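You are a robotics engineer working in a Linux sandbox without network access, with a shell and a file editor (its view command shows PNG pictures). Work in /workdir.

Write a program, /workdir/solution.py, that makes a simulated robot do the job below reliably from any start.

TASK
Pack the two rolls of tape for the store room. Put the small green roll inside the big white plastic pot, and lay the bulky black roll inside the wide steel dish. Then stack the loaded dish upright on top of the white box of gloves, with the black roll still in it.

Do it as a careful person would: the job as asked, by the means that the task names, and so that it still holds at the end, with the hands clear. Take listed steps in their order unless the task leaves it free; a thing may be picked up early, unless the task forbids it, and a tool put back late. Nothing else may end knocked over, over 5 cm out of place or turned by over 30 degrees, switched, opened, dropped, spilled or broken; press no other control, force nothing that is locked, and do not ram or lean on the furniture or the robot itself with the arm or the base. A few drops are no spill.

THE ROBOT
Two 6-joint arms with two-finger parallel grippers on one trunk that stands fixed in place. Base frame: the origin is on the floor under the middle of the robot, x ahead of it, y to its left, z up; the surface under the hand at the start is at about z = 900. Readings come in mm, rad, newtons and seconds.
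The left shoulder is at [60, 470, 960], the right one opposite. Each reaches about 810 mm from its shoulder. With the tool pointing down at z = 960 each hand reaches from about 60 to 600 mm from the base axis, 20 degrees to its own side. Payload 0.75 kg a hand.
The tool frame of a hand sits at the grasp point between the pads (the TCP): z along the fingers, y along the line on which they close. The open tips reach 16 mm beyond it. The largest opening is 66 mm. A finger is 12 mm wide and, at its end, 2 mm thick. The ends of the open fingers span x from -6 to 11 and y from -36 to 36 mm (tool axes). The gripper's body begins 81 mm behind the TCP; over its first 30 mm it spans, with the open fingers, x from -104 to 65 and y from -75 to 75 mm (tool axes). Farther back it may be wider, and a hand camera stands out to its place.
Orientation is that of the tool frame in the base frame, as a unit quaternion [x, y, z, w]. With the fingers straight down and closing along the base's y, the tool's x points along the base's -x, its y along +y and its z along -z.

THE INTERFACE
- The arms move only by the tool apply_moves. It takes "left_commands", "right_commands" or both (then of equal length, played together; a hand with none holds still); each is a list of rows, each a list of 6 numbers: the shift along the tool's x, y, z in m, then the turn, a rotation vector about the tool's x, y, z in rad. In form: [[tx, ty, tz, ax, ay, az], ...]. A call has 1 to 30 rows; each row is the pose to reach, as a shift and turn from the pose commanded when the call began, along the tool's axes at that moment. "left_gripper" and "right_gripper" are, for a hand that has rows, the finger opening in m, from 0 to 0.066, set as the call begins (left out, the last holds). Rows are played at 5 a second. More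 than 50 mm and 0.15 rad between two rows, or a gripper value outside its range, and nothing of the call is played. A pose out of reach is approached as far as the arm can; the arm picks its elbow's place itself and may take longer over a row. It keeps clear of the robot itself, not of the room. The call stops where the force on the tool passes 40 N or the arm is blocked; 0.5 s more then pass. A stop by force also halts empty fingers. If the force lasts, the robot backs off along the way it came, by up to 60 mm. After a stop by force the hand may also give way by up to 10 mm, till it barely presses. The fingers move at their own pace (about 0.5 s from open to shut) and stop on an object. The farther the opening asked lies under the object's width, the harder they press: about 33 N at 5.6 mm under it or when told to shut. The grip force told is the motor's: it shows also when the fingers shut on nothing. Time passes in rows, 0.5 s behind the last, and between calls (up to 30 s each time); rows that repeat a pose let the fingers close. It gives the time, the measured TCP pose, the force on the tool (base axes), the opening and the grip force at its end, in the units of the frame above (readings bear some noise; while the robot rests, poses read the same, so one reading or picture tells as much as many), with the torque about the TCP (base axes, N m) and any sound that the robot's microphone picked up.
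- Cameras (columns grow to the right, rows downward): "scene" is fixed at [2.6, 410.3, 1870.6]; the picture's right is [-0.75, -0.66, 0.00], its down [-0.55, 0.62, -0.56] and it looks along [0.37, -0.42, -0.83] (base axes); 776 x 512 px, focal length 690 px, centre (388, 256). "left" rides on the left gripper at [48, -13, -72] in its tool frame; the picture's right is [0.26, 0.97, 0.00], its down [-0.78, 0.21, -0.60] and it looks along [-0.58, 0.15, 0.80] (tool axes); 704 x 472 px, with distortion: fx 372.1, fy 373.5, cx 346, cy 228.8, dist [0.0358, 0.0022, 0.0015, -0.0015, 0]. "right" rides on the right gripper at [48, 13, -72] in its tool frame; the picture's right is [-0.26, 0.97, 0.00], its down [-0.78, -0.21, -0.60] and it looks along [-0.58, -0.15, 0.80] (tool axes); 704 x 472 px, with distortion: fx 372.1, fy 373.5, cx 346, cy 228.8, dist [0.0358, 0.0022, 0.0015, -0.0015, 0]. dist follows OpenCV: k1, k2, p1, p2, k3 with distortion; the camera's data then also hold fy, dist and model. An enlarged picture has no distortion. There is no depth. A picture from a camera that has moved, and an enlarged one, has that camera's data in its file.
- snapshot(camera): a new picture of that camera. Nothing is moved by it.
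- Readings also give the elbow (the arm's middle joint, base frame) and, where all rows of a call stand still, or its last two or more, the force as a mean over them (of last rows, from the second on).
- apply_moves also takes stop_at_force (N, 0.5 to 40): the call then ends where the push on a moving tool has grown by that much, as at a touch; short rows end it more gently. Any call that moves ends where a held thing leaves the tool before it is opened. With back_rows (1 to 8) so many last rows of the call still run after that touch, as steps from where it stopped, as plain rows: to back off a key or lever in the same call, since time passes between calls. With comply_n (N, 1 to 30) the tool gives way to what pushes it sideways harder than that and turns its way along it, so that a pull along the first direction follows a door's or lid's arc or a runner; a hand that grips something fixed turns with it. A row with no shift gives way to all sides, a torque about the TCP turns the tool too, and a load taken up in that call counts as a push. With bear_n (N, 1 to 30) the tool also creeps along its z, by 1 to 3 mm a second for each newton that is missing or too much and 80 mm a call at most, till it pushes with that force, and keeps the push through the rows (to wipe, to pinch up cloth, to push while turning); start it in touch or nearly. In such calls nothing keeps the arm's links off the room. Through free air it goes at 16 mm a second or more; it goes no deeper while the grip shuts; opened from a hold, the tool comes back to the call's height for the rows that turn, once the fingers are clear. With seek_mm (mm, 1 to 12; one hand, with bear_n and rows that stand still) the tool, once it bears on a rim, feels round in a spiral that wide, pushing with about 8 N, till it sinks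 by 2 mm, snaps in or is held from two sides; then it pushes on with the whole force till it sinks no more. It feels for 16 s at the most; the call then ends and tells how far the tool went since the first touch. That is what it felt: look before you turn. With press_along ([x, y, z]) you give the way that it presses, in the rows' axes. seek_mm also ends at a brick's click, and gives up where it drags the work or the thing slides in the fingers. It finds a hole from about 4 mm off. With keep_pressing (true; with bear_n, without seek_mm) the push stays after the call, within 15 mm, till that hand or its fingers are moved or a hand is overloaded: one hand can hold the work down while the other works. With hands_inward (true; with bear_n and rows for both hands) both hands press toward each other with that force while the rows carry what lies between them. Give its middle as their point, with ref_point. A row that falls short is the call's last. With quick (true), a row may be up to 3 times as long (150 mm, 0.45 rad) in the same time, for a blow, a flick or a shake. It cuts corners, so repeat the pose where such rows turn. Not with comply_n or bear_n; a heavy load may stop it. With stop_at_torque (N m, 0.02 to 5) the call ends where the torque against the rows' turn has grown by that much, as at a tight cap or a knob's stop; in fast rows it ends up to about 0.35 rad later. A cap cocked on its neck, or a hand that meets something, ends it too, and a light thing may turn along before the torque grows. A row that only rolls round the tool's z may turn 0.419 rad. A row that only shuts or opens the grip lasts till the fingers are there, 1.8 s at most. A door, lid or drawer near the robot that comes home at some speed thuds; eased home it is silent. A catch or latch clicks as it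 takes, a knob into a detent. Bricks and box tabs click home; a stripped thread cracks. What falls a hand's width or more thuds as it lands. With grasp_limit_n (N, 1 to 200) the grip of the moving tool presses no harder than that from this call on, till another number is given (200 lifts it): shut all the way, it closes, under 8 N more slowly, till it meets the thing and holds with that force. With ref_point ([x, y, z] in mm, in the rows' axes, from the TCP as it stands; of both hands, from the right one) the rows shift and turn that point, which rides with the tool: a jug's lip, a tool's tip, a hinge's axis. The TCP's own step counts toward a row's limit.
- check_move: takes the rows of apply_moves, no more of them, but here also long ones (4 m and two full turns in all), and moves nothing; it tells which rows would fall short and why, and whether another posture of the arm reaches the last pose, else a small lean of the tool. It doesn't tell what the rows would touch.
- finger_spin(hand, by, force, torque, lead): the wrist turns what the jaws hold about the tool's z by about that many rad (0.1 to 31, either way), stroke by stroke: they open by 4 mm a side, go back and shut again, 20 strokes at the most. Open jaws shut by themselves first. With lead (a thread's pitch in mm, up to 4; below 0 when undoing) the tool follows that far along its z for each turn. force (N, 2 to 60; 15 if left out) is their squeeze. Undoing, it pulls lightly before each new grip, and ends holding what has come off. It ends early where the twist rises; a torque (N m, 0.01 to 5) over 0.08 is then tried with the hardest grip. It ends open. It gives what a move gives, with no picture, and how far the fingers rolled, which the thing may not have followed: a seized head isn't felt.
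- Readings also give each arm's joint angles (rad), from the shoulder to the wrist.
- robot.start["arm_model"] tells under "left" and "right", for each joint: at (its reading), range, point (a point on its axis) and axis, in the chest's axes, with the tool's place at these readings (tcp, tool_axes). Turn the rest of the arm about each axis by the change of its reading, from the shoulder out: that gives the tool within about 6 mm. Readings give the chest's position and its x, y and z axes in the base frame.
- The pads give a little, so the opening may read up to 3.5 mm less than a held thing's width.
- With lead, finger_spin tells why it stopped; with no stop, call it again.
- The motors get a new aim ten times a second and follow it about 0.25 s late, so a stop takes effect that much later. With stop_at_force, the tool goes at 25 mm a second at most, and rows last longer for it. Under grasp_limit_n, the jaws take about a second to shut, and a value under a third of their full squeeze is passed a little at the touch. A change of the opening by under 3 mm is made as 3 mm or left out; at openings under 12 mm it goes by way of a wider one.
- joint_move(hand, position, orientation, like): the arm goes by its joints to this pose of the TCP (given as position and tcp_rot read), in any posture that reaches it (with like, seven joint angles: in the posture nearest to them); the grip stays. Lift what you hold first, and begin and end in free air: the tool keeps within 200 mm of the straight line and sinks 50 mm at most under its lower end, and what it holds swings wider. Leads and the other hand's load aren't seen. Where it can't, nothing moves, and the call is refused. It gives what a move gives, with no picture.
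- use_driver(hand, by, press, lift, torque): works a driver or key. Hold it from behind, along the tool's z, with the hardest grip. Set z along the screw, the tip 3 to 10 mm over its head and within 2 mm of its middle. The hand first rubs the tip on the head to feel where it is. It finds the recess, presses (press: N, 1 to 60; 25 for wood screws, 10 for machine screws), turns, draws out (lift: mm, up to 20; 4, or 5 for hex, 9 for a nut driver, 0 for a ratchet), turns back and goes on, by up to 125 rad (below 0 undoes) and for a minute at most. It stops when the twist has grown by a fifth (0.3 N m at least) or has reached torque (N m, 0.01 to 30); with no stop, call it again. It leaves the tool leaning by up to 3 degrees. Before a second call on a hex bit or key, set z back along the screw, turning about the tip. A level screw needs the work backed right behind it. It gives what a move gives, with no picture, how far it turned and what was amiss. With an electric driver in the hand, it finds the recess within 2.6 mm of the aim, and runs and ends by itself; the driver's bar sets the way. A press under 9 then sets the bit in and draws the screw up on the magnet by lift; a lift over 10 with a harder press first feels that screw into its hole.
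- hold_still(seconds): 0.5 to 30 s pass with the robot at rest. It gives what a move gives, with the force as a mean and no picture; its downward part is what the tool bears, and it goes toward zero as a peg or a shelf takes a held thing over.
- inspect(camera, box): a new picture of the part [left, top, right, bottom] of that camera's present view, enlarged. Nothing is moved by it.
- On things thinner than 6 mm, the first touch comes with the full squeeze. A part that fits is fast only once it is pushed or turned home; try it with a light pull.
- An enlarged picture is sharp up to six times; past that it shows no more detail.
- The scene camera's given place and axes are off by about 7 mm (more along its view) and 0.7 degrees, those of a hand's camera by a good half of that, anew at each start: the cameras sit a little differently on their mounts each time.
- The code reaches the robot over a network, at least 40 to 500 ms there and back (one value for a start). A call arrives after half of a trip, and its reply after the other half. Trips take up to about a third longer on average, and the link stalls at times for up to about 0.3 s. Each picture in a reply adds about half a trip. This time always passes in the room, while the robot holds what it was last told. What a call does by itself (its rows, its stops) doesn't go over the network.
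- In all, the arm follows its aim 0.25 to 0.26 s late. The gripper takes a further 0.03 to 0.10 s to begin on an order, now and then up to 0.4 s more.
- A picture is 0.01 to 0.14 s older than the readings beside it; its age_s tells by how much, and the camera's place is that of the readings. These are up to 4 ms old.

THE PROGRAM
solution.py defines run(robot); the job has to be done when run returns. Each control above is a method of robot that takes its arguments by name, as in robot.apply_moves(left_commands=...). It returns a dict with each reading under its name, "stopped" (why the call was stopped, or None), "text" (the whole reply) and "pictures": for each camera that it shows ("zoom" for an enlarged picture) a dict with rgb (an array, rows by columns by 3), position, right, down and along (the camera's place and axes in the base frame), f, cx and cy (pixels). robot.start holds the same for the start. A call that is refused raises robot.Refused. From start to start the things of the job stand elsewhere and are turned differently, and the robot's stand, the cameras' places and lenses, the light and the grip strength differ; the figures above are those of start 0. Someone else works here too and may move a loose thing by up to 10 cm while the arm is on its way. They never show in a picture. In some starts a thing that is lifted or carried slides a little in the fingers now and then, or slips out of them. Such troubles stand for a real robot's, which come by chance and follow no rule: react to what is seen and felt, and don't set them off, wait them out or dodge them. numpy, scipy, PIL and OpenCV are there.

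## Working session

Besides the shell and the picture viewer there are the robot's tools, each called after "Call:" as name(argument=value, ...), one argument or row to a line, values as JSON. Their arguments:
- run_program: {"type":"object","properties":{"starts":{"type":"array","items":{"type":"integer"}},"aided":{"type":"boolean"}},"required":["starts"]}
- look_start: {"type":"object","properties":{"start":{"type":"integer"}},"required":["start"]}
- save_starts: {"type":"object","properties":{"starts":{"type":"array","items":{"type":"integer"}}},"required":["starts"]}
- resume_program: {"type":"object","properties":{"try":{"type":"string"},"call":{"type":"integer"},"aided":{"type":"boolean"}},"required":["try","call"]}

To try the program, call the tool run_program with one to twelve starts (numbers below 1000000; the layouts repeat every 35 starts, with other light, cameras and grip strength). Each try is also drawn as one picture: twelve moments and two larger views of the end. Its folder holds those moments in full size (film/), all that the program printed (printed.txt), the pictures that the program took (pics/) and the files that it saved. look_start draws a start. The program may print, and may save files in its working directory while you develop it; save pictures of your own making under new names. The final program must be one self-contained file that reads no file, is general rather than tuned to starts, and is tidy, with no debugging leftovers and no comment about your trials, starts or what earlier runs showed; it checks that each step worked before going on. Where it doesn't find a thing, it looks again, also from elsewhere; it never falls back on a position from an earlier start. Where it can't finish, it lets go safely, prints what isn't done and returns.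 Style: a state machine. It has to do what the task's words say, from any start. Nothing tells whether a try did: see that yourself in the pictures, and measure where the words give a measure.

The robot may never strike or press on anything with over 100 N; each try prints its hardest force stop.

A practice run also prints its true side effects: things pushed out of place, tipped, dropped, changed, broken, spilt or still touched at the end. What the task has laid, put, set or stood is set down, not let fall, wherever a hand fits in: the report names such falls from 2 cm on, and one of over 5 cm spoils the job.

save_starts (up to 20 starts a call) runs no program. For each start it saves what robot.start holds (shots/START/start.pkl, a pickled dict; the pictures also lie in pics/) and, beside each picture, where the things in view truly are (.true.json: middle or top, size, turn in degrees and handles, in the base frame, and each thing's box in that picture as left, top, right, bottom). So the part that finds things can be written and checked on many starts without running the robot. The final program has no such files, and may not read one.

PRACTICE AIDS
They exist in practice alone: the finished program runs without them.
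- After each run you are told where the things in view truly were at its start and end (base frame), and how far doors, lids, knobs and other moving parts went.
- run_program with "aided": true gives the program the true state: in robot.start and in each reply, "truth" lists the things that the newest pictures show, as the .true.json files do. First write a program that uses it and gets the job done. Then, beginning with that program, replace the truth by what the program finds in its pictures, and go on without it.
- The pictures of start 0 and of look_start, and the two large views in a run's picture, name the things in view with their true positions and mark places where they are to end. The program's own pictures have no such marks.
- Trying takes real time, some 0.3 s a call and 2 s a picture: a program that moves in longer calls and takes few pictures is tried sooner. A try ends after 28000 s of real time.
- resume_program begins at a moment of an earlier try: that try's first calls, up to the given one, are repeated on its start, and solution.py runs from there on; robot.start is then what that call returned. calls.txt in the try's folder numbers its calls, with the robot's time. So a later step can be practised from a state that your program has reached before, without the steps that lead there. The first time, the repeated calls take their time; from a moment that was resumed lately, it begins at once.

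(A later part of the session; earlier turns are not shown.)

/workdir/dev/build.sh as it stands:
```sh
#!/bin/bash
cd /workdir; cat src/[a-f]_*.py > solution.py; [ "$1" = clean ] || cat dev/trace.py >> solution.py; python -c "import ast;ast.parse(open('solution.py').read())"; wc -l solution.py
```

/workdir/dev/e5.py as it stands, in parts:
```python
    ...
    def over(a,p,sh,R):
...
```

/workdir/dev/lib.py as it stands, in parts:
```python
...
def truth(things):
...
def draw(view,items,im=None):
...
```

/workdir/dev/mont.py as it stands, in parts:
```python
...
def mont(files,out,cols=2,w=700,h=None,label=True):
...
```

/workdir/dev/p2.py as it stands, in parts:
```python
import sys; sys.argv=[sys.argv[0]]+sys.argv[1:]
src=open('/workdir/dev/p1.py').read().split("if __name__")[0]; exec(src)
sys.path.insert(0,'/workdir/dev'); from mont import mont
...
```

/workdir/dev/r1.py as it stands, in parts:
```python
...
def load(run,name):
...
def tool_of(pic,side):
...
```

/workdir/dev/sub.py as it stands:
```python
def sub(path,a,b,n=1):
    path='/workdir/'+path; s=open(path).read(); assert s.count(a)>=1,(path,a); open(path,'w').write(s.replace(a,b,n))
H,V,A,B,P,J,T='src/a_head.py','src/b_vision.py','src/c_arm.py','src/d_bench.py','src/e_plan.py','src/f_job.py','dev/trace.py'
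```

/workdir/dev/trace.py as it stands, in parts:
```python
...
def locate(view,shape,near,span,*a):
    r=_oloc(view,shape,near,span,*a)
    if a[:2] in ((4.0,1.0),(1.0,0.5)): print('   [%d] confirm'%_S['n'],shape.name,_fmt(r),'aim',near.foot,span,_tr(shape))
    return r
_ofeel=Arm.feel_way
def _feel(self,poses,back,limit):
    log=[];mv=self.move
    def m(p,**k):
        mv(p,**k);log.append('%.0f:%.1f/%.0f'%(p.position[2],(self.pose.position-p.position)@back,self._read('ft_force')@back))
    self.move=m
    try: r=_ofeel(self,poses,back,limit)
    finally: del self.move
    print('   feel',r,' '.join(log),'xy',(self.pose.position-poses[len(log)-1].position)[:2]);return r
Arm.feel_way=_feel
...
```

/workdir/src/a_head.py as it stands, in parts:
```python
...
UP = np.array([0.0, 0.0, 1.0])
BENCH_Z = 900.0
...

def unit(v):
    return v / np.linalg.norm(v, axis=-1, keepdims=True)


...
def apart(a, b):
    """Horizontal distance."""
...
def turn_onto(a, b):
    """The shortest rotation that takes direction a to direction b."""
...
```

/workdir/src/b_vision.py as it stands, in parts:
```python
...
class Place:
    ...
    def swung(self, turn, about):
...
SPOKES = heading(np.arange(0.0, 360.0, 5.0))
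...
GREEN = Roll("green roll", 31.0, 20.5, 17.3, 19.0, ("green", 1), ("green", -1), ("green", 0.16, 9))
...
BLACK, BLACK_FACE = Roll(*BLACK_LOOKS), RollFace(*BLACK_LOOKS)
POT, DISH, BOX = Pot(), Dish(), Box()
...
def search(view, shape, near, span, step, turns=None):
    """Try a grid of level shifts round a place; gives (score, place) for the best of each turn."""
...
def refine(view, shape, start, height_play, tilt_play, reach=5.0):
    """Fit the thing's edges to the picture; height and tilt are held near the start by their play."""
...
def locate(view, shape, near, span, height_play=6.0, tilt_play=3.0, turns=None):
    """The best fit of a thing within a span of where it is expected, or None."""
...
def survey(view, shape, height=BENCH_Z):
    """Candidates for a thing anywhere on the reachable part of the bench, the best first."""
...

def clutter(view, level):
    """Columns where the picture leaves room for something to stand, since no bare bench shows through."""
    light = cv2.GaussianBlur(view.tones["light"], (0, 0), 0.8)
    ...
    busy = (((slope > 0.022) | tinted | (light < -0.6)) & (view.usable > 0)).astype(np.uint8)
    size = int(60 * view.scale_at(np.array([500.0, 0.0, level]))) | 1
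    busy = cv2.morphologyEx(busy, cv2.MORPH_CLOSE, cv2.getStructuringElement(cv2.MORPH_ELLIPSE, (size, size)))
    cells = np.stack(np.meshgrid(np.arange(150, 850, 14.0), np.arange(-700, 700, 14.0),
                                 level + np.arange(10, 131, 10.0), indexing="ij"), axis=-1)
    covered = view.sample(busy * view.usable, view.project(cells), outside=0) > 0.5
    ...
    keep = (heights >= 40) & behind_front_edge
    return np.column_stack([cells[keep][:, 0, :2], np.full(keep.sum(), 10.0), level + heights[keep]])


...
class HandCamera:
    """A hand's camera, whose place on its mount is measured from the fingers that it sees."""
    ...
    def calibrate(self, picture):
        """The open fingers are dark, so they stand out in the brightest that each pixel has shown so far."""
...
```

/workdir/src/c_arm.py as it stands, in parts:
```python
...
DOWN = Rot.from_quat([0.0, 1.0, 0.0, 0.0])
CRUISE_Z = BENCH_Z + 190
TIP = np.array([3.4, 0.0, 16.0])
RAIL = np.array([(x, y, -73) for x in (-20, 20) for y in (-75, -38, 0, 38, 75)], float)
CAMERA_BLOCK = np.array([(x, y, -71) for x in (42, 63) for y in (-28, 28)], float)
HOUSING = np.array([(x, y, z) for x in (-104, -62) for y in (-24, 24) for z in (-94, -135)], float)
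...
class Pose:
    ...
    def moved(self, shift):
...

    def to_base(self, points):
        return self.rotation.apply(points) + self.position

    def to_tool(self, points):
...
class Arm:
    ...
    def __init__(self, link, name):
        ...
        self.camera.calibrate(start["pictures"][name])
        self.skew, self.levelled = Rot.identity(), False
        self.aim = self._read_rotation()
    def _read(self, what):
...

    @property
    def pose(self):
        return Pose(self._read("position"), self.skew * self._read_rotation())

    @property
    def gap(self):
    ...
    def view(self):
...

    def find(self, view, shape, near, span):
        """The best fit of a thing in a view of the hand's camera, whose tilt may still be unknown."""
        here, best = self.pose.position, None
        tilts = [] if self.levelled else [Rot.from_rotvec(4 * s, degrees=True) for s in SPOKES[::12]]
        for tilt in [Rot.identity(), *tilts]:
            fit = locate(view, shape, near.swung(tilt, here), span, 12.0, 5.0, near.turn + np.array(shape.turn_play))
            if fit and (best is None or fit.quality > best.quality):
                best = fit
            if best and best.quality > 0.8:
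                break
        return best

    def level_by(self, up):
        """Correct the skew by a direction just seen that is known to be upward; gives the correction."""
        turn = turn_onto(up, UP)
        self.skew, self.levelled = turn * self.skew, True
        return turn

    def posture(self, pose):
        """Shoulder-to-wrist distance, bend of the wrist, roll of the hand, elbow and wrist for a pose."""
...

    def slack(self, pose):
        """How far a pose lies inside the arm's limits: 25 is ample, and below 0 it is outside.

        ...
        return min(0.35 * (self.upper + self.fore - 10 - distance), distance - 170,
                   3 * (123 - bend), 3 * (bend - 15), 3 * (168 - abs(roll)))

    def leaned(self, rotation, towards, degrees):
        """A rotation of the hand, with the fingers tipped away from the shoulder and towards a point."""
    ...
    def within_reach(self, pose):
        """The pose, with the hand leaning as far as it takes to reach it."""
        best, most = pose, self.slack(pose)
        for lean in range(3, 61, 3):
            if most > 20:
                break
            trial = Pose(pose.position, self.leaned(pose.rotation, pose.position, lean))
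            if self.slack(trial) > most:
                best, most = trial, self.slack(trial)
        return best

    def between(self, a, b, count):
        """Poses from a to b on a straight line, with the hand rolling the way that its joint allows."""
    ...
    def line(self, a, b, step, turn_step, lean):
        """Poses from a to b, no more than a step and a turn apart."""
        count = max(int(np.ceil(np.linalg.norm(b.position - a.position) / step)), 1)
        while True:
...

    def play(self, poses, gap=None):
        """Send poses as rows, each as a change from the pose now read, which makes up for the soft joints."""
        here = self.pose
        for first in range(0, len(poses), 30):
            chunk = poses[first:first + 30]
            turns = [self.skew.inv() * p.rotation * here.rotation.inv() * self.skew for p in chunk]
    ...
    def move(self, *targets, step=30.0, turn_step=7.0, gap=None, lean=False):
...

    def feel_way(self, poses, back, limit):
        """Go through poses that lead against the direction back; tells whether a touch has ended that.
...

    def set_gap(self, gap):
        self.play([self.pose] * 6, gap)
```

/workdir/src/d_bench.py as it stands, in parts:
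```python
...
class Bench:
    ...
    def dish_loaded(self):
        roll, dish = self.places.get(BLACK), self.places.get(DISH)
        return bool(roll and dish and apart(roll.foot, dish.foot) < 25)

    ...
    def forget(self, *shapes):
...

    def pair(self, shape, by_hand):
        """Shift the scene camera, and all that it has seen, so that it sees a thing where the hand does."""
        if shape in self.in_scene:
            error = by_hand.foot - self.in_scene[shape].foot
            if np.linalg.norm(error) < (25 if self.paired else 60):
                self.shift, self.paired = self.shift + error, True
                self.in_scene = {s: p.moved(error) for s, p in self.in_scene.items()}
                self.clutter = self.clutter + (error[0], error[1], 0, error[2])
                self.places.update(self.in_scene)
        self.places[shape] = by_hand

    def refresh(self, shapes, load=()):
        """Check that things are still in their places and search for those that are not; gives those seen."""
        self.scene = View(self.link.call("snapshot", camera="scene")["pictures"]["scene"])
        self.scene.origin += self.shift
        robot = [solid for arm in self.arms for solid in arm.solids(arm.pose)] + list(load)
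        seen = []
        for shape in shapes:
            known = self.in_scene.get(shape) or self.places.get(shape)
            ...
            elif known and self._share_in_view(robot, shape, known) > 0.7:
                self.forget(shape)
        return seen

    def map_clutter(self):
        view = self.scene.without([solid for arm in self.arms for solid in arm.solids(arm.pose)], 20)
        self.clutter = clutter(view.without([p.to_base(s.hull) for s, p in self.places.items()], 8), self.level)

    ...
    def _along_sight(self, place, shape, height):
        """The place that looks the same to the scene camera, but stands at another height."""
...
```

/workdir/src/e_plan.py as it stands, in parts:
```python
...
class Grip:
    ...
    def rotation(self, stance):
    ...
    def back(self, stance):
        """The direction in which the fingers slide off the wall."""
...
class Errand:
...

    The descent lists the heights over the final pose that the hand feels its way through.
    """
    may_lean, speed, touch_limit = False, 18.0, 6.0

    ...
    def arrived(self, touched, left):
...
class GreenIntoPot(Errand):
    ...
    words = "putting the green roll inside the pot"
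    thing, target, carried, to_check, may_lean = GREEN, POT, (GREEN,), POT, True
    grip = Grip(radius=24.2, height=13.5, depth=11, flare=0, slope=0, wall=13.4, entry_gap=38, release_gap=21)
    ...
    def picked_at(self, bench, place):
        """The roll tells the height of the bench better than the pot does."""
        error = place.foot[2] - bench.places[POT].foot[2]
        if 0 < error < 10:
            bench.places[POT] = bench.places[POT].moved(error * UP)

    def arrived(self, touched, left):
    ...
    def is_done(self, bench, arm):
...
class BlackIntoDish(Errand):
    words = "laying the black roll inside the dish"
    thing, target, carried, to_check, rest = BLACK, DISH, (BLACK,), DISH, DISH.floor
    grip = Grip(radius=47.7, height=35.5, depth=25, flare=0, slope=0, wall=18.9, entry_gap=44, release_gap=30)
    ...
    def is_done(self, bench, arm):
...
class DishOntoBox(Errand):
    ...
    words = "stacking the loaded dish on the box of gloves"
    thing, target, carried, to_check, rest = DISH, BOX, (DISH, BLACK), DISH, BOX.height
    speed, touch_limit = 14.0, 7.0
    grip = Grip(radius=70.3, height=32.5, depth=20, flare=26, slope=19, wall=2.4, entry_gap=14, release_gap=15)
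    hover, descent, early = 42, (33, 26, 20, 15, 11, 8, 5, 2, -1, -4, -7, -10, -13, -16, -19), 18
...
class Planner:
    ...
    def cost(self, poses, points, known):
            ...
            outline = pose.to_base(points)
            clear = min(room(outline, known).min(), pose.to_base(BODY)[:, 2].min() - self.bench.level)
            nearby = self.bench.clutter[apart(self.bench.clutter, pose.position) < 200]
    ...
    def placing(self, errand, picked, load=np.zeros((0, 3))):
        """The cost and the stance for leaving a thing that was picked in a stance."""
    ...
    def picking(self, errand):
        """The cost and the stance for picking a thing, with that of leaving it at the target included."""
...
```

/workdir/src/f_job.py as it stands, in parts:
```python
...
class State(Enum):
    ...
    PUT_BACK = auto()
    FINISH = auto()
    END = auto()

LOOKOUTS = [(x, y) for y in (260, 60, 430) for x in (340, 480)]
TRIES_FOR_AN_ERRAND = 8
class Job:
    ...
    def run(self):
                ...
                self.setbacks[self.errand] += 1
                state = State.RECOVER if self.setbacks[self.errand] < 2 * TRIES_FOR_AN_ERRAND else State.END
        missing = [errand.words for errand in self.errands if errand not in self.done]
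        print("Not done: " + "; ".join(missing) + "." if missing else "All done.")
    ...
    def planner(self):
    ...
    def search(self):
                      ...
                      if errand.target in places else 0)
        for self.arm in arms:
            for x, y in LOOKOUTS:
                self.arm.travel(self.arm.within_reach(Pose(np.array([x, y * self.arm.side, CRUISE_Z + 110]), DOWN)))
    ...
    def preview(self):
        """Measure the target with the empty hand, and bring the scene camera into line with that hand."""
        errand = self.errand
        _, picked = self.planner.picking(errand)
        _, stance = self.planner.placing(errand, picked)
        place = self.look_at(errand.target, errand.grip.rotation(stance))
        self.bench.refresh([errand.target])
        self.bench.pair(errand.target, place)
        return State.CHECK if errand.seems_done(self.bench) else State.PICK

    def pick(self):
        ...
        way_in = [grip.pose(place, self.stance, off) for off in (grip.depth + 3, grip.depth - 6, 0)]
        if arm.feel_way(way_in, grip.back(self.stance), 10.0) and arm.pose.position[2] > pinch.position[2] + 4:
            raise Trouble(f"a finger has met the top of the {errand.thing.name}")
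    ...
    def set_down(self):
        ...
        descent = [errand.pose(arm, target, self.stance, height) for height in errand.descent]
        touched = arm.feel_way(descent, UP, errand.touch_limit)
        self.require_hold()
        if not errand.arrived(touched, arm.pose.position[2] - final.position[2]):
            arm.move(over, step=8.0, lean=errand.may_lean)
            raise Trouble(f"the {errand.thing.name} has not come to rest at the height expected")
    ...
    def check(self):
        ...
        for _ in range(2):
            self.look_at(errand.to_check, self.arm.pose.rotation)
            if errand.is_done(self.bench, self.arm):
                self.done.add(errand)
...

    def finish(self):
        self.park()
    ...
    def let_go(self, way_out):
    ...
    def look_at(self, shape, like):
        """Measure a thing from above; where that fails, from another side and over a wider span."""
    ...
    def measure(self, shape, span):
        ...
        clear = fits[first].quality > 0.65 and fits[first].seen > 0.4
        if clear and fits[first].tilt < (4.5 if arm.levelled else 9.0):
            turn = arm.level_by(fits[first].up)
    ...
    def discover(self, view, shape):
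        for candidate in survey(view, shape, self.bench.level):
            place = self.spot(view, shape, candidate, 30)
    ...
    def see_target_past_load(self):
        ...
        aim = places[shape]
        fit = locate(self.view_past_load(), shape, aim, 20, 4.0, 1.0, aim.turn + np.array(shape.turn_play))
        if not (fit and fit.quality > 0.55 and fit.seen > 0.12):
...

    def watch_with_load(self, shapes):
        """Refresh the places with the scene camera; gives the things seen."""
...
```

```bash
cd /workdir; cat > /tmp/e.py <<'E'
import sys; sys.path.insert(0,'/workdir/dev')
from sub import *
# --- arm
sub(A,'''    def to_base(self, points):
        return self.rotation.apply(points) + self.position
''','''    def turn_to(self, other):
        return np.degrees((other.rotation * self.rotation.inv()).magnitude())

    def steps_to(self, other, count):
        turn = (other.rotation * self.rotation.inv()).as_rotvec()
        return [Pose(self.position + t * (other.position - self.position), Rot.from_rotvec(t * turn) * self.rotation)
                for t in np.linspace(0, 1, count + 1)[1:]]

    def to_base(self, points):
        return self.rotation.apply(points) + self.position
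''')
sub(A,'''    def slack(self, pose):
        """How far''','''    def slack(self, pose, most_roll=168.0):
        """How far''')
sub(A,"3 * (168 - abs(roll)))","3 * (most_roll - abs(roll)))")
sub(A,'''        best, most = pose, self.slack(pose)
        for lean in range(3, 61, 3):
            if most > 20:
                break
            trial = Pose(pose.position, self.leaned(pose.rotation, pose.position, lean))
            if self.slack(trial) > most:
                best, most = trial, self.slack(trial)
        return best
''','''        best, most = pose, -np.inf
        for lean in range(0, 61, 3):
            trial = Pose(pose.position, self.leaned(pose.rotation, pose.position, lean))
            slack = self.slack(trial, most_roll=np.inf)
            if slack > most:
                best, most = trial, slack
            if most > 20:
                break
        return best
''')
s=open('/workdir/'+A).read()
a=s.index('        count = max(int(np.ceil(np.linalg.norm(b.position'); b=s.index('    def play(')
s=s[:a]+'''        turn = sum(p.turn_to(q) for p, q in pairwise([a] + self.between(a, b, 4)))
        poses = self.between(a, b, 1 + int(max(np.linalg.norm(b.position - a.position) / step, turn / turn_step)))
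        if lean:
            poses = [self.within_reach(p) for p in poses[:-1]] + [b]
        return [pose for p, q in pairwise([a] + poses) for pose in p.steps_to(q, 1 + int(p.turn_to(q) / turn_step))]

'''+s[b:]
a=s.index('    def feel_way('); b=s.index('    def set_gap(')
s=s[:a]+'''    def feel_way(self, poses, back, weight=0.0):
        """Go through poses that lead against the direction back; tells whether a touch has ended that.

        Friction shows as force too and may stall the hand for a moment.  So a touch is a push far
        beyond the usual one, or a lesser push that holds the hand back twice over.
        """
        pushes = [FRICTION - weight]
        for pose in poses:
            usual = max(np.median(pushes), pushes[0])
            for _ in range(2):
                self.move(pose, step=5.0, turn_step=2.0)
                push, lag = self._read("ft_force") @ back, (self.pose.position - pose.position) @ back
                if push > usual + 10:
                    return True
                if push < usual + 3 or lag < 1.5:
                    break
            else:
                return True
            pushes.append(push)
        return False

'''+s[b:]
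open('/workdir/'+A,'w').write(s)
sub(A,"CRUISE_Z = BENCH_Z + 190\n","CRUISE_Z = BENCH_Z + 190\nFRICTION = 6.0\nROWS_IN_A_CALL = 24\n")
sub(A,'''range(0, len(poses), 30):
            chunk = poses[first:first + 30]''','''range(0, len(poses), ROWS_IN_A_CALL):
            chunk = poses[first:first + ROWS_IN_A_CALL]''')
sub(H,'''def unit(v):''','''def pairwise(items):
    return zip(items, items[1:])


def unit(v):''')
# --- bench
sub(B,'''    @property
    def level(self):
        return BENCH_Z + self.shift[2]

''','')
sub(B,"apart(roll.foot, dish.foot) < 25)","apart(roll.foot, dish.foot) < 60)")
s=open('/workdir/'+B).read()
a=s.index('    def pair('); b=s.index('    def refresh(')
s=s[:a]+'''    def pair(self, shape, by_hand):
        """Shift the scene camera, and all that it has seen, so that it sees a thing where the hand does.

        Unless the camera sees the thing at this moment, a wide difference means that the thing was moved.
        """
        in_view = shape in self.refresh([shape])
        if shape in self.in_scene:
            error = (by_hand.foot - self.in_scene[shape].foot) * (1, 1, 0)
            if np.linalg.norm(self.shift + error) < 48 and (in_view or not self.paired or np.linalg.norm(error) < 22):
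                self.shift, self.paired = self.shift + error, True
                self.in_scene = {s: p.moved(error) for s, p in self.in_scene.items()}
                self.clutter = self.clutter + (*error, 0)
                self.places.update(self.in_scene)
            else:
                del self.in_scene[shape]
        self.places[shape] = by_hand

'''+s[b:]
s=s.replace('self.level','BENCH_Z')
open('/workdir/'+B,'w').write(s)
sub(B,"self.places.items()], 8), BENCH_Z)","self.places.items()], 8))")
sub(B,'''                self.forget(shape)
        return seen
''','''                self.forget(shape)
        if self.dish_loaded and self.places[BLACK] is self.in_scene.get(BLACK):
            floor = self.places[DISH].foot[2] + DISH.floor
            self.places[BLACK] = self.in_scene[BLACK] = self._along_sight(self.places[BLACK], BLACK, floor)
        return seen
''')
sub(V,"def clutter(view, level):","def clutter(view):")
sub(V,"np.array([500.0, 0.0, level])","np.array([500.0, 0.0, BENCH_Z])")
sub(V,"level + np.arange(10, 131","BENCH_Z + np.arange(10, 131")
sub(V,"level + heights[keep]","BENCH_Z + heights[keep]")
# --- plan
sub(P,"min() - self.bench.level)","min() - BENCH_Z)")
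sub(P,"may_lean, speed, touch_limit = False, 18.0, 6.0","may_lean, speed, weight = False, 18.0, 0.0")
sub(P,"    speed, touch_limit = 14.0, 7.0\n","    speed, weight = 14.0, 4.5\n")
sub(P,"thing, target, carried, to_check, may_lean = GREEN, POT, (GREEN,), POT, True","thing, target, carried, landmark, to_check = GREEN, POT, (GREEN,), GREEN, None\n    may_lean = True")
sub(P,"thing, target, carried, to_check, rest = BLACK, DISH, (BLACK,), DISH, DISH.floor","thing, target, carried, landmark, to_check = BLACK, DISH, (BLACK,), DISH, DISH\n    rest, weight = DISH.floor, 2.0")
sub(P,"thing, target, carried, to_check, rest = DISH, BOX, (DISH, BLACK), DISH, BOX.height\n    speed, weight = 14.0, 4.5","thing, target, carried, landmark, to_check = DISH, BOX, (DISH, BLACK), BOX, DISH\n    rest, weight, speed = BOX.height, 4.5, 14.0")
sub(P,'''        """The roll tells the height of the bench better than the pot does."""
        error = place.foot[2] - bench.places[POT].foot[2]
        if 0 < error < 10:
            bench.places[POT] = bench.places[POT].moved(error * UP)
''','''        """The roll tells how high the bench is to this hand."""
        pot = bench.places[POT]
        bench.places[POT] = pot.moved((np.clip(place.foot[2], BENCH_Z - 5, BENCH_Z + 8) - pot.foot[2]) * UP)
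''')
sub(P,'''    The descent lists the heights over the final pose that the hand feels its way through.
''','''    The landmark is what the hand looks at first, and the descent lists the heights over the
    final pose that the hand feels its way through.
''')
# --- job
sub(J,'''        """Measure the target with the empty hand, and bring the scene camera into line with that hand."""
        errand = self.errand
        _, picked = self.planner.picking(errand)
        _, stance = self.planner.placing(errand, picked)
        place = self.look_at(errand.target, errand.grip.rotation(stance))
        self.bench.refresh([errand.target])
        self.bench.pair(errand.target, place)
''','''        """Measure a landmark with the empty hand, and bring the scene camera into line with that hand."""
        errand = self.errand
        _, stance = self.planner.picking(errand)
        if errand.landmark is errand.target:
            _, stance = self.planner.placing(errand, stance)
        self.bench.pair(errand.landmark, self.look_at(errand.landmark, errand.grip.rotation(stance)))
''')
sub(J,"grip.back(self.stance), 10.0) and","grip.back(self.stance)) and")
sub(J,"UP, errand.touch_limit)","UP, errand.weight)",5)
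sub(J,'''        if not errand.arrived(touched, arm.pose.position[2] - final.position[2]):
''','''        if not (errand.arrived(touched, arm.pose.position[2] - final.position[2]) or touched and self.see_roll_seated()):
''')
sub(J,'''            self.look_at(errand.to_check, self.arm.pose.rotation)
''','''            if errand.to_check:
                self.look_at(errand.to_check, self.arm.pose.rotation)
''')
sub(J,'''        for self.arm in arms:
            for x, y in LOOKOUTS:''','''        if errand.target is POT and POT in places and errand.is_done(self.bench, arms[0]):
            self.done.add(errand)
            return State.SURVEY
        for self.arm in arms:
            for x, y in LOOKOUTS:''')
sub(J,'''                state = State.RECOVER if self.setbacks[self.errand] < 2 * TRIES_FOR_AN_ERRAND else State.END
''','''                if self.setbacks[self.errand] < TRIES_FOR_AN_ERRAND + 4:
                    state = State.RECOVER
                else:
                    state = State.END if state is State.ABANDON else State.ABANDON
''')
sub(J,"    FINISH = auto()\n","    ABANDON = auto()\n    FINISH = auto()\n")
sub(J,'''    def finish(self):''','''    def abandon(self):
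        """Out of tries, lower what the hand holds till it is borne, and let go."""
        if self.load is not None:
            here = self.arm.pose
            drop = here.to_base(self.load)[:, 2].min() - BENCH_Z
            self.arm.feel_way([here.moved(-h * UP) for h in np.arange(5, drop + 15, 5)], UP, self.errand.weight)
            self.let_go([self.arm.pose.moved(50 * UP)])
        return State.FINISH

    def finish(self):''')
sub(J,"survey(view, shape, self.bench.level)","survey(view, shape)")
sub(J,"fits[first].tilt < (4.5 if arm.levelled else 9.0):","fits[first].tilt < (4.5 if arm.levelled and first is not shape else 9.0):")
sub(J,'''    def watch_with_load(''','''    def see_roll_seated(self):
        """Tells whether the hand sees the black roll flat in the dish, as when it has slid down in the fingers."""
        if self.errand.thing is not BLACK:
            return False
        seat = self.bench.places[DISH].moved(DISH.floor * UP)
        fit = locate(self.arm.view(), BLACK_FACE, seat, 12, 8.0, 4.0)
        return bool(fit and fit.quality > 0.7 and fit.seen > 0.3 and fit.tilt < 6 and fit.foot[2] < seat.foot[2] + 8)

    def watch_with_load(''')
sub(J,"shape, aim, 20, 4.0, 1.0,","shape, aim, 28, 4.0, 1.0,")
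# --- trace
sub(T,"def _feel(self,poses,back,limit):","def _feel(self,poses,back,limit=0.0):")
sub(T,"(self.pose.position-poses[len(log)-1].position)[:2]","(self.pose.position-last[0].position)[:2]")
sub(T,"log=[];mv=self.move","log=[];mv=self.move;last=[0]")
sub(T,"        mv(p,**k);log","        last[0]=p;mv(p,**k);log")
sub(T,"((4.0,1.0),(1.0,0.5))","((4.0,1.0),(1.0,0.5),(8.0,4.0))")
E
python /tmp/e.py && dev/build.sh; grep -n "level" src/*.py | grep -v "levels\|levelled\|level_by" ; python -V; grep -h "hand box" runs/011*/trace.txt runs/013_start{1,10}/trace.txt | cut -c1-150; grep -h "hand dish" runs/011*/trace.txt runs/013_start{1,10}/trace.txt | cut -c1-150
```

```text
1784 solution.py
src/b_vision.py:354:    """Try a grid of level shifts round a place; gives (score, place) for the best of each turn."""
src/e_plan.py:88:        level = target.foot[2] + POT.height + 1.5 - depth + height
src/e_plan.py:92:            return Pose(np.append((target.foot - rotation.apply(middle))[:2], level), rotation)
src/f_job.py:286:        """Fit a thing in a picture of the empty hand, and level the arm by it; gives None if it is not there.
Python 3.13.15
   [105] hand box of gloves [541.3  67.4 902.6] tilt2.2 q0.94 s0.82 near [543.4  62.5 898.2]  TRUE [540.0, 70.0] z900.0 t0
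   [159] hand box of gloves [543.6  67.3 903.2] tilt2.7 q0.91 s0.79 near [533.1  65.1 902.8]  TRUE [540.0, 70.0] z900.0 t0
   [209] hand box of gloves [542.1  66.3 902.9] tilt2.5 q0.95 s0.80 near [546.   54.7 898.8]  TRUE [541.0, 69.0] z900.0 t0
   [106] hand box of gloves [548.1  77.9 896. ] tilt2.8 q0.96 s0.84 near [538.8  74.3 901.7]  TRUE [540.0, 70.0] z900.0 t0
   [181] hand box of gloves [538.6 -22.9 903.2] tilt1.4 q0.96 s0.75 near [533.  -23.4 902.6]  TRUE [540.0, -30.0] z900.0 t0
   [228] hand box of gloves [539.3 -23.3 903.1] tilt1.8 q0.96 s0.73 near [537.4 -25.7 901.1]  TRUE [540.0, -30.0] z900.0 t0
   [273] hand box of gloves [537.6 -26.  900.9] tilt2.3 q0.92 s0.70 near [536.8 -25.5 900.4]  TRUE [540.0, -30.0] z900.0 t0
   [317] hand box of gloves [544.5 -26.4 902.8] tilt4.0 q0.91 s0.75 near [530.7 -20.4 902.6]  TRUE [540.0, -30.0] z900.0 t0
   [360] hand box of gloves [543.8 -28.8 903.4] tilt3.5 q0.86 s0.78 near [542.1 -27.  903. ]  TRUE [540.0, -30.0] z900.0 t0
   [173] hand box of gloves [543.6  70.  899.3] tilt2.1 q0.92 s0.90 near [545.9  67.2 902. ]  TRUE [540.0, 70.0] z900.0 t0
   [466] hand box of gloves [521.5  12.5 893.5] tilt4.6 q0.72 s0.82 near [544.1  24.1 904.3]  TRUE [532.0, 17.0] z900.0 t0
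   [58] hand dish [314.7 -48.7 898.5] tilt0.6 q0.99 s0.96 near [310.3 -47.5 900.8]  TRUE [311.0, -38.0] z900.0 t0
   [62] hand dish [354.8 -61.9 901.3] tilt1.3 q0.91 s0.89 near [343.3 -63.1 897.5]  TRUE [355.0, -65.0] z900.0 t0
   [75] hand dish [372.1 -89.1 903. ] tilt3.7 q0.99 s0.81 near [364.3 -98.7 894.2]  TRUE [367.0, -104.0] z900.0 t0
   [77] hand dish [363.  -96.6 902.2] tilt1.1 q0.94 s0.91 near [363.4 -98.9 902.1]  TRUE [367.0, -104.0] z900.0 t0
   [79] hand dish [363.8 -94.  901.1] tilt0.4 q0.91 s0.87 near [365.9 -94.1 902.7]  TRUE [367.0, -104.0] z900.0 t0
   [135] hand dish [361.9 -92.8 901.9] tilt1.7 q0.99 s0.92 near [365.  -93.6 901.5]  TRUE [367.0, -104.0] z900.0 t0
   [128] hand dish [364.7 -16.5 900.6] tilt0.8 q0.96 s0.94 near [361.5 -14.9 901.5]  TRUE [361.0, -14.0] z900.0 t0
   [415] hand dish [ 350.2 -107.4  903.9] tilt3.3 q0.81 s0.96 near [347.5 -99.7 901. ]  TRUE [333.0, -105.0] z900.0 t0
```

```bash
cd /workdir; cat dev/lib.py; ls runs/013_start32/pics/*_right.png | tail -n 32 | xargs -n1 basename | tr '\n' ' '; python - <<'E'
import json
for l in open('runs/013_start32/calls.txt').read().splitlines()[688:745]: print(l,end=' | ')
E
```

```text
import pickle,json,sys,glob,time
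sys.path.insert(0,'/workdir/dev')
exec(''.join(open(f).read() for f in sorted(glob.glob('/workdir/src/[ab]_*.py'))))
from mont import mont
np.set_printoptions(suppress=True,precision=1,linewidth=200)
NAMES=dict(green='insulating tape',pot='waste water pot',black='duct tape',dish='steel parts dish',box='box of nitrile gloves')
SH=dict(green=GREEN,pot=POT,black=BLACK,dish=DISH,box=BOX)
def truth(things):
    T={t['name']:t for t in things}
    return {k:Place(np.array([*T[v]['centre'][:2],T[v]['foot_top_z'][0]]),UP,T[v]['yaw'] if k=='box' else 0) for k,v in NAMES.items() if v in T}
def draw(view,items,im=None):
    if im is None:
        im=np.ascontiguousarray((255*(view.rgb[...,::-1]/255)**0.8).astype(np.uint8)); im[view.usable<.5,0]+=40
    for sh,pl,col in items:
        if pl is None: continue
        for e in visible_edges(view,sh,pl):
            for u in view.project(pl.rotation.apply(e.points)+pl.foot):
                if abs(u).max()<3000: cv2.circle(im,(int(u[0]*16+8)-8,int(u[1]*16+8)-8),12,col,-1,cv2.LINE_AA,4)
        u=view.project(pl.at(sh.height))
        if abs(u).max()<3000: cv2.putText(im,'%.2f'%pl.quality,(int(u[0])-15,int(u[1])),0,0.5,(0,255,255),1)
    return im
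715_right.png 718_right.png 722_right.png 724_right.png 727_right.png 729_right.png 732_right.png 740_right.png 742_right.png 744_right.png 749_right.png 751_right.png 753_right.png 758_right.png 760_right.png 762_right.png 767_right.png 769_right.png 771_right.png 775_right.png 778_right.png 782_right.png 791_right.png 799_right.png 801_right.png 803_right.png 808_right.png 810_right.png 812_right.png 817_right.png 819_right.png 821_right.png 689 1168.1 s snapshot | 690 1172.7 s apply_moves | 691 1172.8 s snapshot | 692 1179.8 s apply_moves | 693 1180.0 s snapshot | 694 1182.3 s apply_moves | 695 1182.5 s snapshot | 696 1182.8 s snapshot | 697 1188.8 s apply_moves | 698 1189.0 s snapshot | 699 1191.3 s apply_moves | 700 1191.4 s snapshot | 701 1197.5 s apply_moves | 702 1200.2 s apply_moves | 703 1200.3 s snapshot | 704 1202.5 s hold_still | 705 1204.3 s apply_moves | 706 1206.3 s apply_moves | 707 1208.4 s apply_moves | 708 1212.8 s apply_moves | 709 1212.9 s snapshot | 710 1220.4 s apply_moves | 711 1220.5 s snapshot | 712 1222.9 s apply_moves | 713 1223.0 s snapshot | 714 1228.1 s apply_moves | 715 1228.2 s snapshot | 716 1230.5 s hold_still | 717 1234.1 s apply_moves | 718 1234.2 s snapshot | 719 1241.5 s apply_moves | 720 1241.6 s snapshot | 721 1244.0 s apply_moves | 722 1244.1 s snapshot | 723 1249.3 s apply_moves | 724 1249.4 s snapshot | 725 1251.7 s hold_still | 726 1255.3 s apply_moves | 727 1255.4 s snapshot | 728 1262.7 s apply_moves | 729 1262.8 s snapshot | 730 1265.2 s apply_moves | 731 1265.3 s snapshot | 732 1270.4 s apply_moves | 733 1270.5 s snapshot | 734 1272.8 s hold_still | 735 1276.4 s apply_moves | 736 1276.5 s snapshot | 737 1283.8 s apply_moves | 738 1284.0 s snapshot | 739 1286.4 s apply_moves | 740 1286.5 s snapshot | 741 1291.5 s apply_moves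 | 742 1291.6 s snapshot | 743 1291.9 s snapshot | 744 1299.5 s apply_moves | 745 1301.3 s apply_moves | 
```

```bash
cd /workdir; cat > /tmp/r.py <<'E'
import sys; sys.path.insert(0,'/workdir/dev')
from r1 import *
run='013_start32'; cam=HandCamera(-1); ims=[]
cam.calibrate(load(run,'000_right'))
T=json.load(open(glob.glob('/workdir/shots/32/pics/*scene.true.json')[0]))['things']; tr=truth(T)['box']; print(tr)
for n in ['722','724','740','742','744','799']:
    pic=load(run,n+'_right'); p,R=tool_of(pic,-1); v=cam.view(pic,p,R,66.0)
    best=None
    for tilt in [Rot.identity()]+[Rot.from_rotvec(4*s,degrees=True) for s in SPOKES[::12]]:
        f=locate(v,BOX,tr.swung(tilt,p),50,12.,5.,tr.turn+np.array(BOX.turn_play))
        print(n,p,f.foot,'%.1f q%.2f'%(f.tilt,f.quality),f.up*57,f.swung(turn_onto(f.up,UP),p).foot)
        if best is None or f.quality>best.quality: best=f
        if best.quality>.8: break
    ims.append(draw(v,[(BOX,best,(0,0,255))]))
mont(ims,'view/a.png',2,704)
E
python /tmp/r.py
```

```text
Place(foot=array([640., -30., 900.]), up=array([0., 0., 1.]), turn=-90.0, quality=0.0, seen=1.0)
722 [ 560.9 -163.7 1091.3] [643.7 -26.3 902. ] 1.6 q0.94 [-1.5 -0.4 57. ] [638.6 -27.5 899. ]
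724 [ 534.7 -157.3 1075.2] [646.  -22.6 901.8] 2.0 q0.75 [-2.  -0.3 57. ] [640.  -23.6 897.3]
724 [ 534.7 -157.3 1075.2] [633.1 -48.3 910.4] 1.9 q0.75 [ 0.9 -1.7 57. ] [635.6 -53.3 908.7]
724 [ 534.7 -157.3 1075.2] [640.7 -30.2 905.2] 0.9 q0.80 [-0.9 -0.  57. ] [638.1 -30.2 903.6]
740 [ 565.7 -155.1 1085.8] [643.5 -23.7 902.3] 1.6 q0.94 [-1.6  0.  57. ] [638.3 -23.7 900.2]
742 [ 535.1 -147.7 1072. ] [644.1 -24.  903.3] 1.6 q0.67 [-1.5  0.2 57. ] [639.5 -23.5 900.8]
742 [ 535.1 -147.7 1072. ] [632.9 -45.9 910.5] 1.5 q0.79 [ 0.9 -1.2 57. ] [635.4 -49.5 909.8]
742 [ 535.1 -147.7 1072. ] [647.  -19.9 897.6] 2.7 q0.52 [ 0.1 -2.7 56.9] [647.3 -28.2 892.1]
742 [ 535.1 -147.7 1072. ] [651.9 -20.6 887.1] 1.3 q0.30 [ 1.   0.8 57. ] [655.2 -18.1 890.9]
742 [ 535.1 -147.7 1072. ] [648.  -60.  895.7] 6.5 q0.46 [-1.4  6.3 56.6] [643.6 -40.9 903.7]
742 [ 535.1 -147.7 1072. ] [643.8 -24.2 903.4] 1.6 q0.68 [-1.5  0.2 57. ] [639.2 -23.5 901.1]
742 [ 535.1 -147.7 1072. ] [644.7 -36.  905.7] 5.6 q0.67 [-3.4 -4.4 56.7] [634.3 -49.5 891.3]
744 [ 487.2  -35.5 1106.9] [646.2 -24.1 901.8] 4.0 q0.70 [-3.6 -1.7 56.9] [633.1 -30.4 892. ]
744 [ 487.2  -35.5 1106.9] [640.2 -21.7 906.4] 2.7 q0.73 [-2.  -1.8 56.9] [633.  -28.2 900.8]
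744 [ 487.2  -35.5 1106.9] [651.4 -32.5 887.4] 2.2 q0.39 [ 0.4  2.2 57. ] [652.9 -24.1 888.8]
744 [ 487.2  -35.5 1106.9] [653.2 -34.6 883.8] 3.1 q0.48 [ 1.   2.9 56.9] [656.9 -23.3 887. ]
744 [ 487.2  -35.5 1106.9] [646.2 -24.1 901.8] 3.9 q0.70 [-3.6 -1.6 56.9] [633.1 -30.  892. ]
744 [ 487.2  -35.5 1106.9] [640.1 -21.8 906.4] 2.6 q0.72 [-2.  -1.6 56.9] [632.9 -27.3 900.8]
744 [ 487.2  -35.5 1106.9] [640.  -21.7 906.5] 2.7 q0.76 [-2.  -1.8 56.9] [632.8 -28.  900.9]
799 [ 530.4 -185.2 1092.1] [647.  -26.3 901.9] 2.0 q0.77 [-1.9 -0.7 57. ] [640.7 -28.5 896.3]
799 [ 530.4 -185.2 1092.1] [645.2 -22.6 906.5] 6.0 q0.53 [-2.9 -5.2 56.7] [635.4 -40.4 887. ]
799 [ 530.4 -185.2 1092.1] [642.2 -31.8 905.2] 0.8 q0.82 [-0.8  0.1 57. ] [639.7 -31.4 904.1]
```

View /workdir/view/a.png

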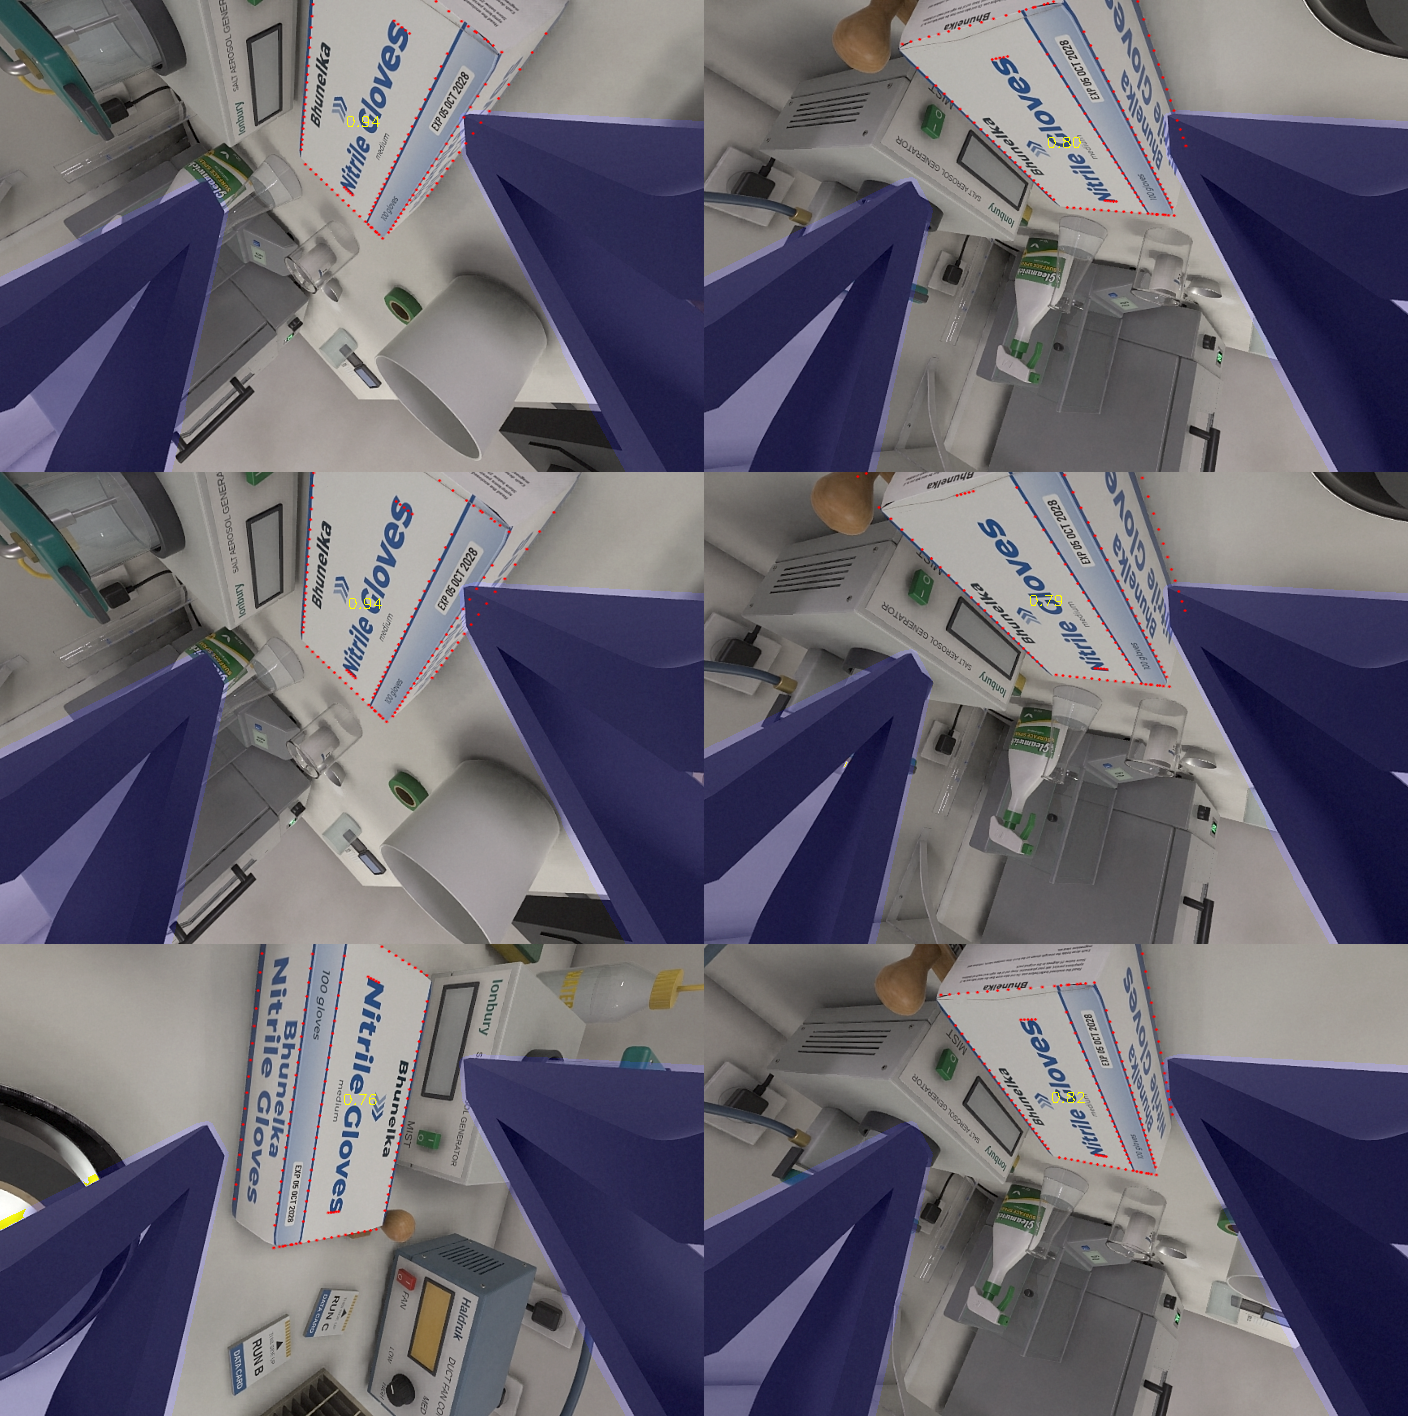

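```bash
cd /workdir; cat > /tmp/r.py <<'E'
import sys; sys.path.insert(0,'/workdir/dev')
from r1 import *
run='013_start32'; cam=HandCamera(-1); ims=[]
cam.calibrate(load(run,'000_right'))
T=json.load(open(glob.glob('/workdir/shots/32/pics/*scene.true.json')[0]))['things']; tr=truth(T)['box']
rng=np.random.default_rng(0)
def loc2(view, shape, near, span, hp, tp, turns, mode):
    step = float(np.clip(span / 14, 2.0, 4.0))
    found = sorted(search(view, shape, near, span, step, turns), key=lambda result: -result[0])
    if mode==0: fits = [refine(view, shape, place, hp, tp) for _, place in found[:2]]
    if mode==1: fits = [refine(view,shape,refine(view, shape, place, hp, tp),hp,tp) for _, place in found[:2]]
    if mode==2: fits = [refine(view,shape,refine(view, shape, place, hp, tp,10.),hp,tp) for _, place in found[:2]]
    if mode==3:
        fits = [refine(view, shape, place, hp, tp) for _, place in found[:2]]
        fits+= [refine(view,shape,refine(view, shape, f, hp, tp,10.),hp,tp) for f in fits]
    return max(fits, key=lambda place: place.quality, default=None)
for n in ['722','724','740','742','744','799']:
    pic=load(run,n+'_right'); p,R=tool_of(pic,-1); v=cam.view(pic,p,R,66.0)
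    pri=[replace(tr.moved(rng.normal(size=3)*(8,8,4)).swung(Rot.from_rotvec(rng.normal(size=3)*(2.5,2.5,0),degrees=True),p),turn=tr.turn+rng.normal()*2) for _ in range(10)]
    for mode in range(4):
        t=time.process_time();fs=[loc2(v,BOX,q,50,12.,5.,q.turn+np.array(BOX.turn_play),mode) for q in pri]
        print(n,mode,' '.join('%.2f/%2.0f'%(f.quality,apart(f.swung(turn_onto(f.up,UP),p).foot,tr.foot)) if f else '   -   ' for f in fs),'%.1f'%((time.process_time()-t)/10))
E
python /tmp/r.py
```

```text
722 0 0.94/ 3 0.42/23 0.61/19 0.85/ 3 0.60/19 0.95/ 3 0.35/19 0.62/13 0.42/23 0.95/ 3 0.1
722 1 0.94/ 3 0.58/19 0.62/19 0.85/ 6 0.62/19 0.94/ 3 0.60/19 0.89/10 0.58/19 0.94/ 3 0.2
722 2 0.94/ 3 0.61/19 0.62/19 0.94/ 3 0.93/ 6 0.94/ 3 0.62/19 0.94/ 6 0.62/19 0.94/ 3 0.2
722 3 0.94/ 3 0.62/19 0.62/19 0.94/ 3 0.89/10 0.95/ 3 0.62/19 0.94/ 6 0.62/19 0.95/ 3 0.2
724 0 0.33/15 0.76/12 0.74/25 0.66/16 0.80/20 0.43/ 8 0.42/21 0.75/10 0.43/48 0.81/20 0.1
724 1 0.35/15 0.77/14 0.77/22 0.67/16 0.81/20 0.42/ 4 0.42/21 0.77/ 8 0.46/47 0.80/20 0.2
724 2 0.39/21 0.81/10 0.79/18 0.73/ 3 0.75/17 0.45/ 3 0.43/20 0.81/ 2 0.80/ 2 0.74/17 0.2
724 3 0.33/15 0.81/ 9 0.74/25 0.66/16 0.80/20 0.43/ 3 0.42/21 0.80/ 2 0.82/ 2 0.81/20 0.2
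740 0 0.94/ 3 0.94/ 7 0.94/ 3 0.92/ 4 0.94/ 7 0.46/38 0.94/ 3 0.94/ 3 0.94/ 3 0.94/ 3 0.1
740 1 0.94/ 3 0.94/ 7 0.94/ 3 0.94/ 3 0.94/ 7 0.55/36 0.94/ 3 0.94/ 3 0.94/ 3 0.94/ 3 0.2
740 2 0.94/ 3 0.94/ 7 0.94/ 3 0.94/ 3 0.94/ 3 0.62/36 0.94/ 3 0.94/ 3 0.94/ 3 0.94/ 3 0.2
740 3 0.94/ 3 0.94/ 7 0.94/ 3 0.94/ 3 0.94/ 7 0.62/36 0.94/ 3 0.94/ 3 0.94/ 3 0.94/ 3 0.2
742 0 0.79/ 2 0.69/23 0.83/ 2 0.58/15 0.84/ 2 0.78/11 0.77/20 0.39/10 0.24/42 0.79/ 2 0.1
742 1 0.80/ 2 0.74/21 0.82/ 2 0.60/15 0.84/ 2 0.78/11 0.73/21 0.44/ 5 0.18/47 0.80/ 2 0.2
742 2 0.81/ 2 0.67/20 0.82/ 2 0.34/19 0.81/ 2 0.80/ 8 0.67/20 0.79/ 2 0.36/21 0.81/ 2 0.2
742 3 0.81/ 2 0.69/23 0.83/ 2 0.58/15 0.84/ 2 0.79/ 2 0.77/20 0.80/ 2 0.25/37 0.80/ 2 0.2
744 0 0.72/23 0.74/ 8 0.75/ 8 0.55/12 0.48/25 0.42/12 0.70/ 7 0.70/ 7 0.71/ 8 0.70/ 7 0.1
744 1 0.72/22 0.76/ 7 0.76/ 7 0.34/14 0.49/26 0.64/ 8 0.70/ 7 0.70/ 7 0.76/ 7 0.70/ 7 0.2
744 2 0.76/ 7 0.76/ 7 0.76/ 7 0.34/14 0.42/ 7 0.76/ 7 0.76/ 7 0.76/ 7 0.76/ 7 0.76/ 7 0.2
744 3 0.76/ 7 0.76/ 7 0.76/ 7 0.55/12 0.48/25 0.76/ 7 0.76/ 7 0.76/ 7 0.76/ 7 0.76/ 7 0.2
799 0 0.33/23 0.37/28 0.80/ 3 0.38/22 0.40/11 0.37/17 0.51/31 0.38/30 0.79/ 7 0.39/20 0.1
799 1 0.38/22 0.39/32 0.79/ 2 0.52/ 3 0.40/ 5 0.38/18 0.84/ 7 0.37/31 0.80/ 7 0.39/20 0.2
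799 2 0.38/22 0.41/28 0.76/ 2 0.76/ 2 0.36/10 0.52/34 0.80/ 7 0.28/15 0.77/ 2 0.39/20 0.2
799 3 0.33/23 0.41/28 0.80/ 3 0.76/ 2 0.40/11 0.37/17 0.80/ 7 0.41/25 0.79/ 7 0.39/20 0.2
```

```bash
cd /workdir; cat > /tmp/e.py <<'E'
import sys; sys.path.insert(0,'/workdir/dev')
from sub import *
s=open('/workdir/'+A).read()
a=s.index('    def find('); b=s.index('    def level_by(')
s=s[:a]+'''    def find(self, view, shape, near, span):
        """The best fit of a thing in a view of the hand's camera, whose tilt and height are not quite known."""
        here, fits = self.pose.position, []
        tilts = [Rot.from_rotvec((3 if self.levelled else 4.5) * s, degrees=True) for s in SPOKES[::12]]

        def merit(fit):
            upright = fit.swung(turn_onto(fit.up, UP), here)
            return fit.quality - 0.01 * np.clip(abs(upright.foot[2] - near.foot[2]) - 3, 0, 15)

        for rise, tilt in product((0, -8, 8), [Rot.identity(), *tilts]):
            guess = near.moved(rise * UP).swung(tilt, here)
            fit = locate(view, shape, guess, span, 12.0, 5.0, near.turn + np.array(shape.turn_play))
            if fit:
                fits += [fit, refine(view, shape, refine(view, shape, fit, 12.0, 5.0, reach=10.0), 12.0, 5.0)]
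                if max(map(merit, fits)) > 0.85:
                    break
        return max(fits, key=merit, default=None)

'''+s[b:]
open('/workdir/'+A,'w').write(s)
E
python /tmp/e.py && dev/build.sh
```

```text
1790 solution.py
```

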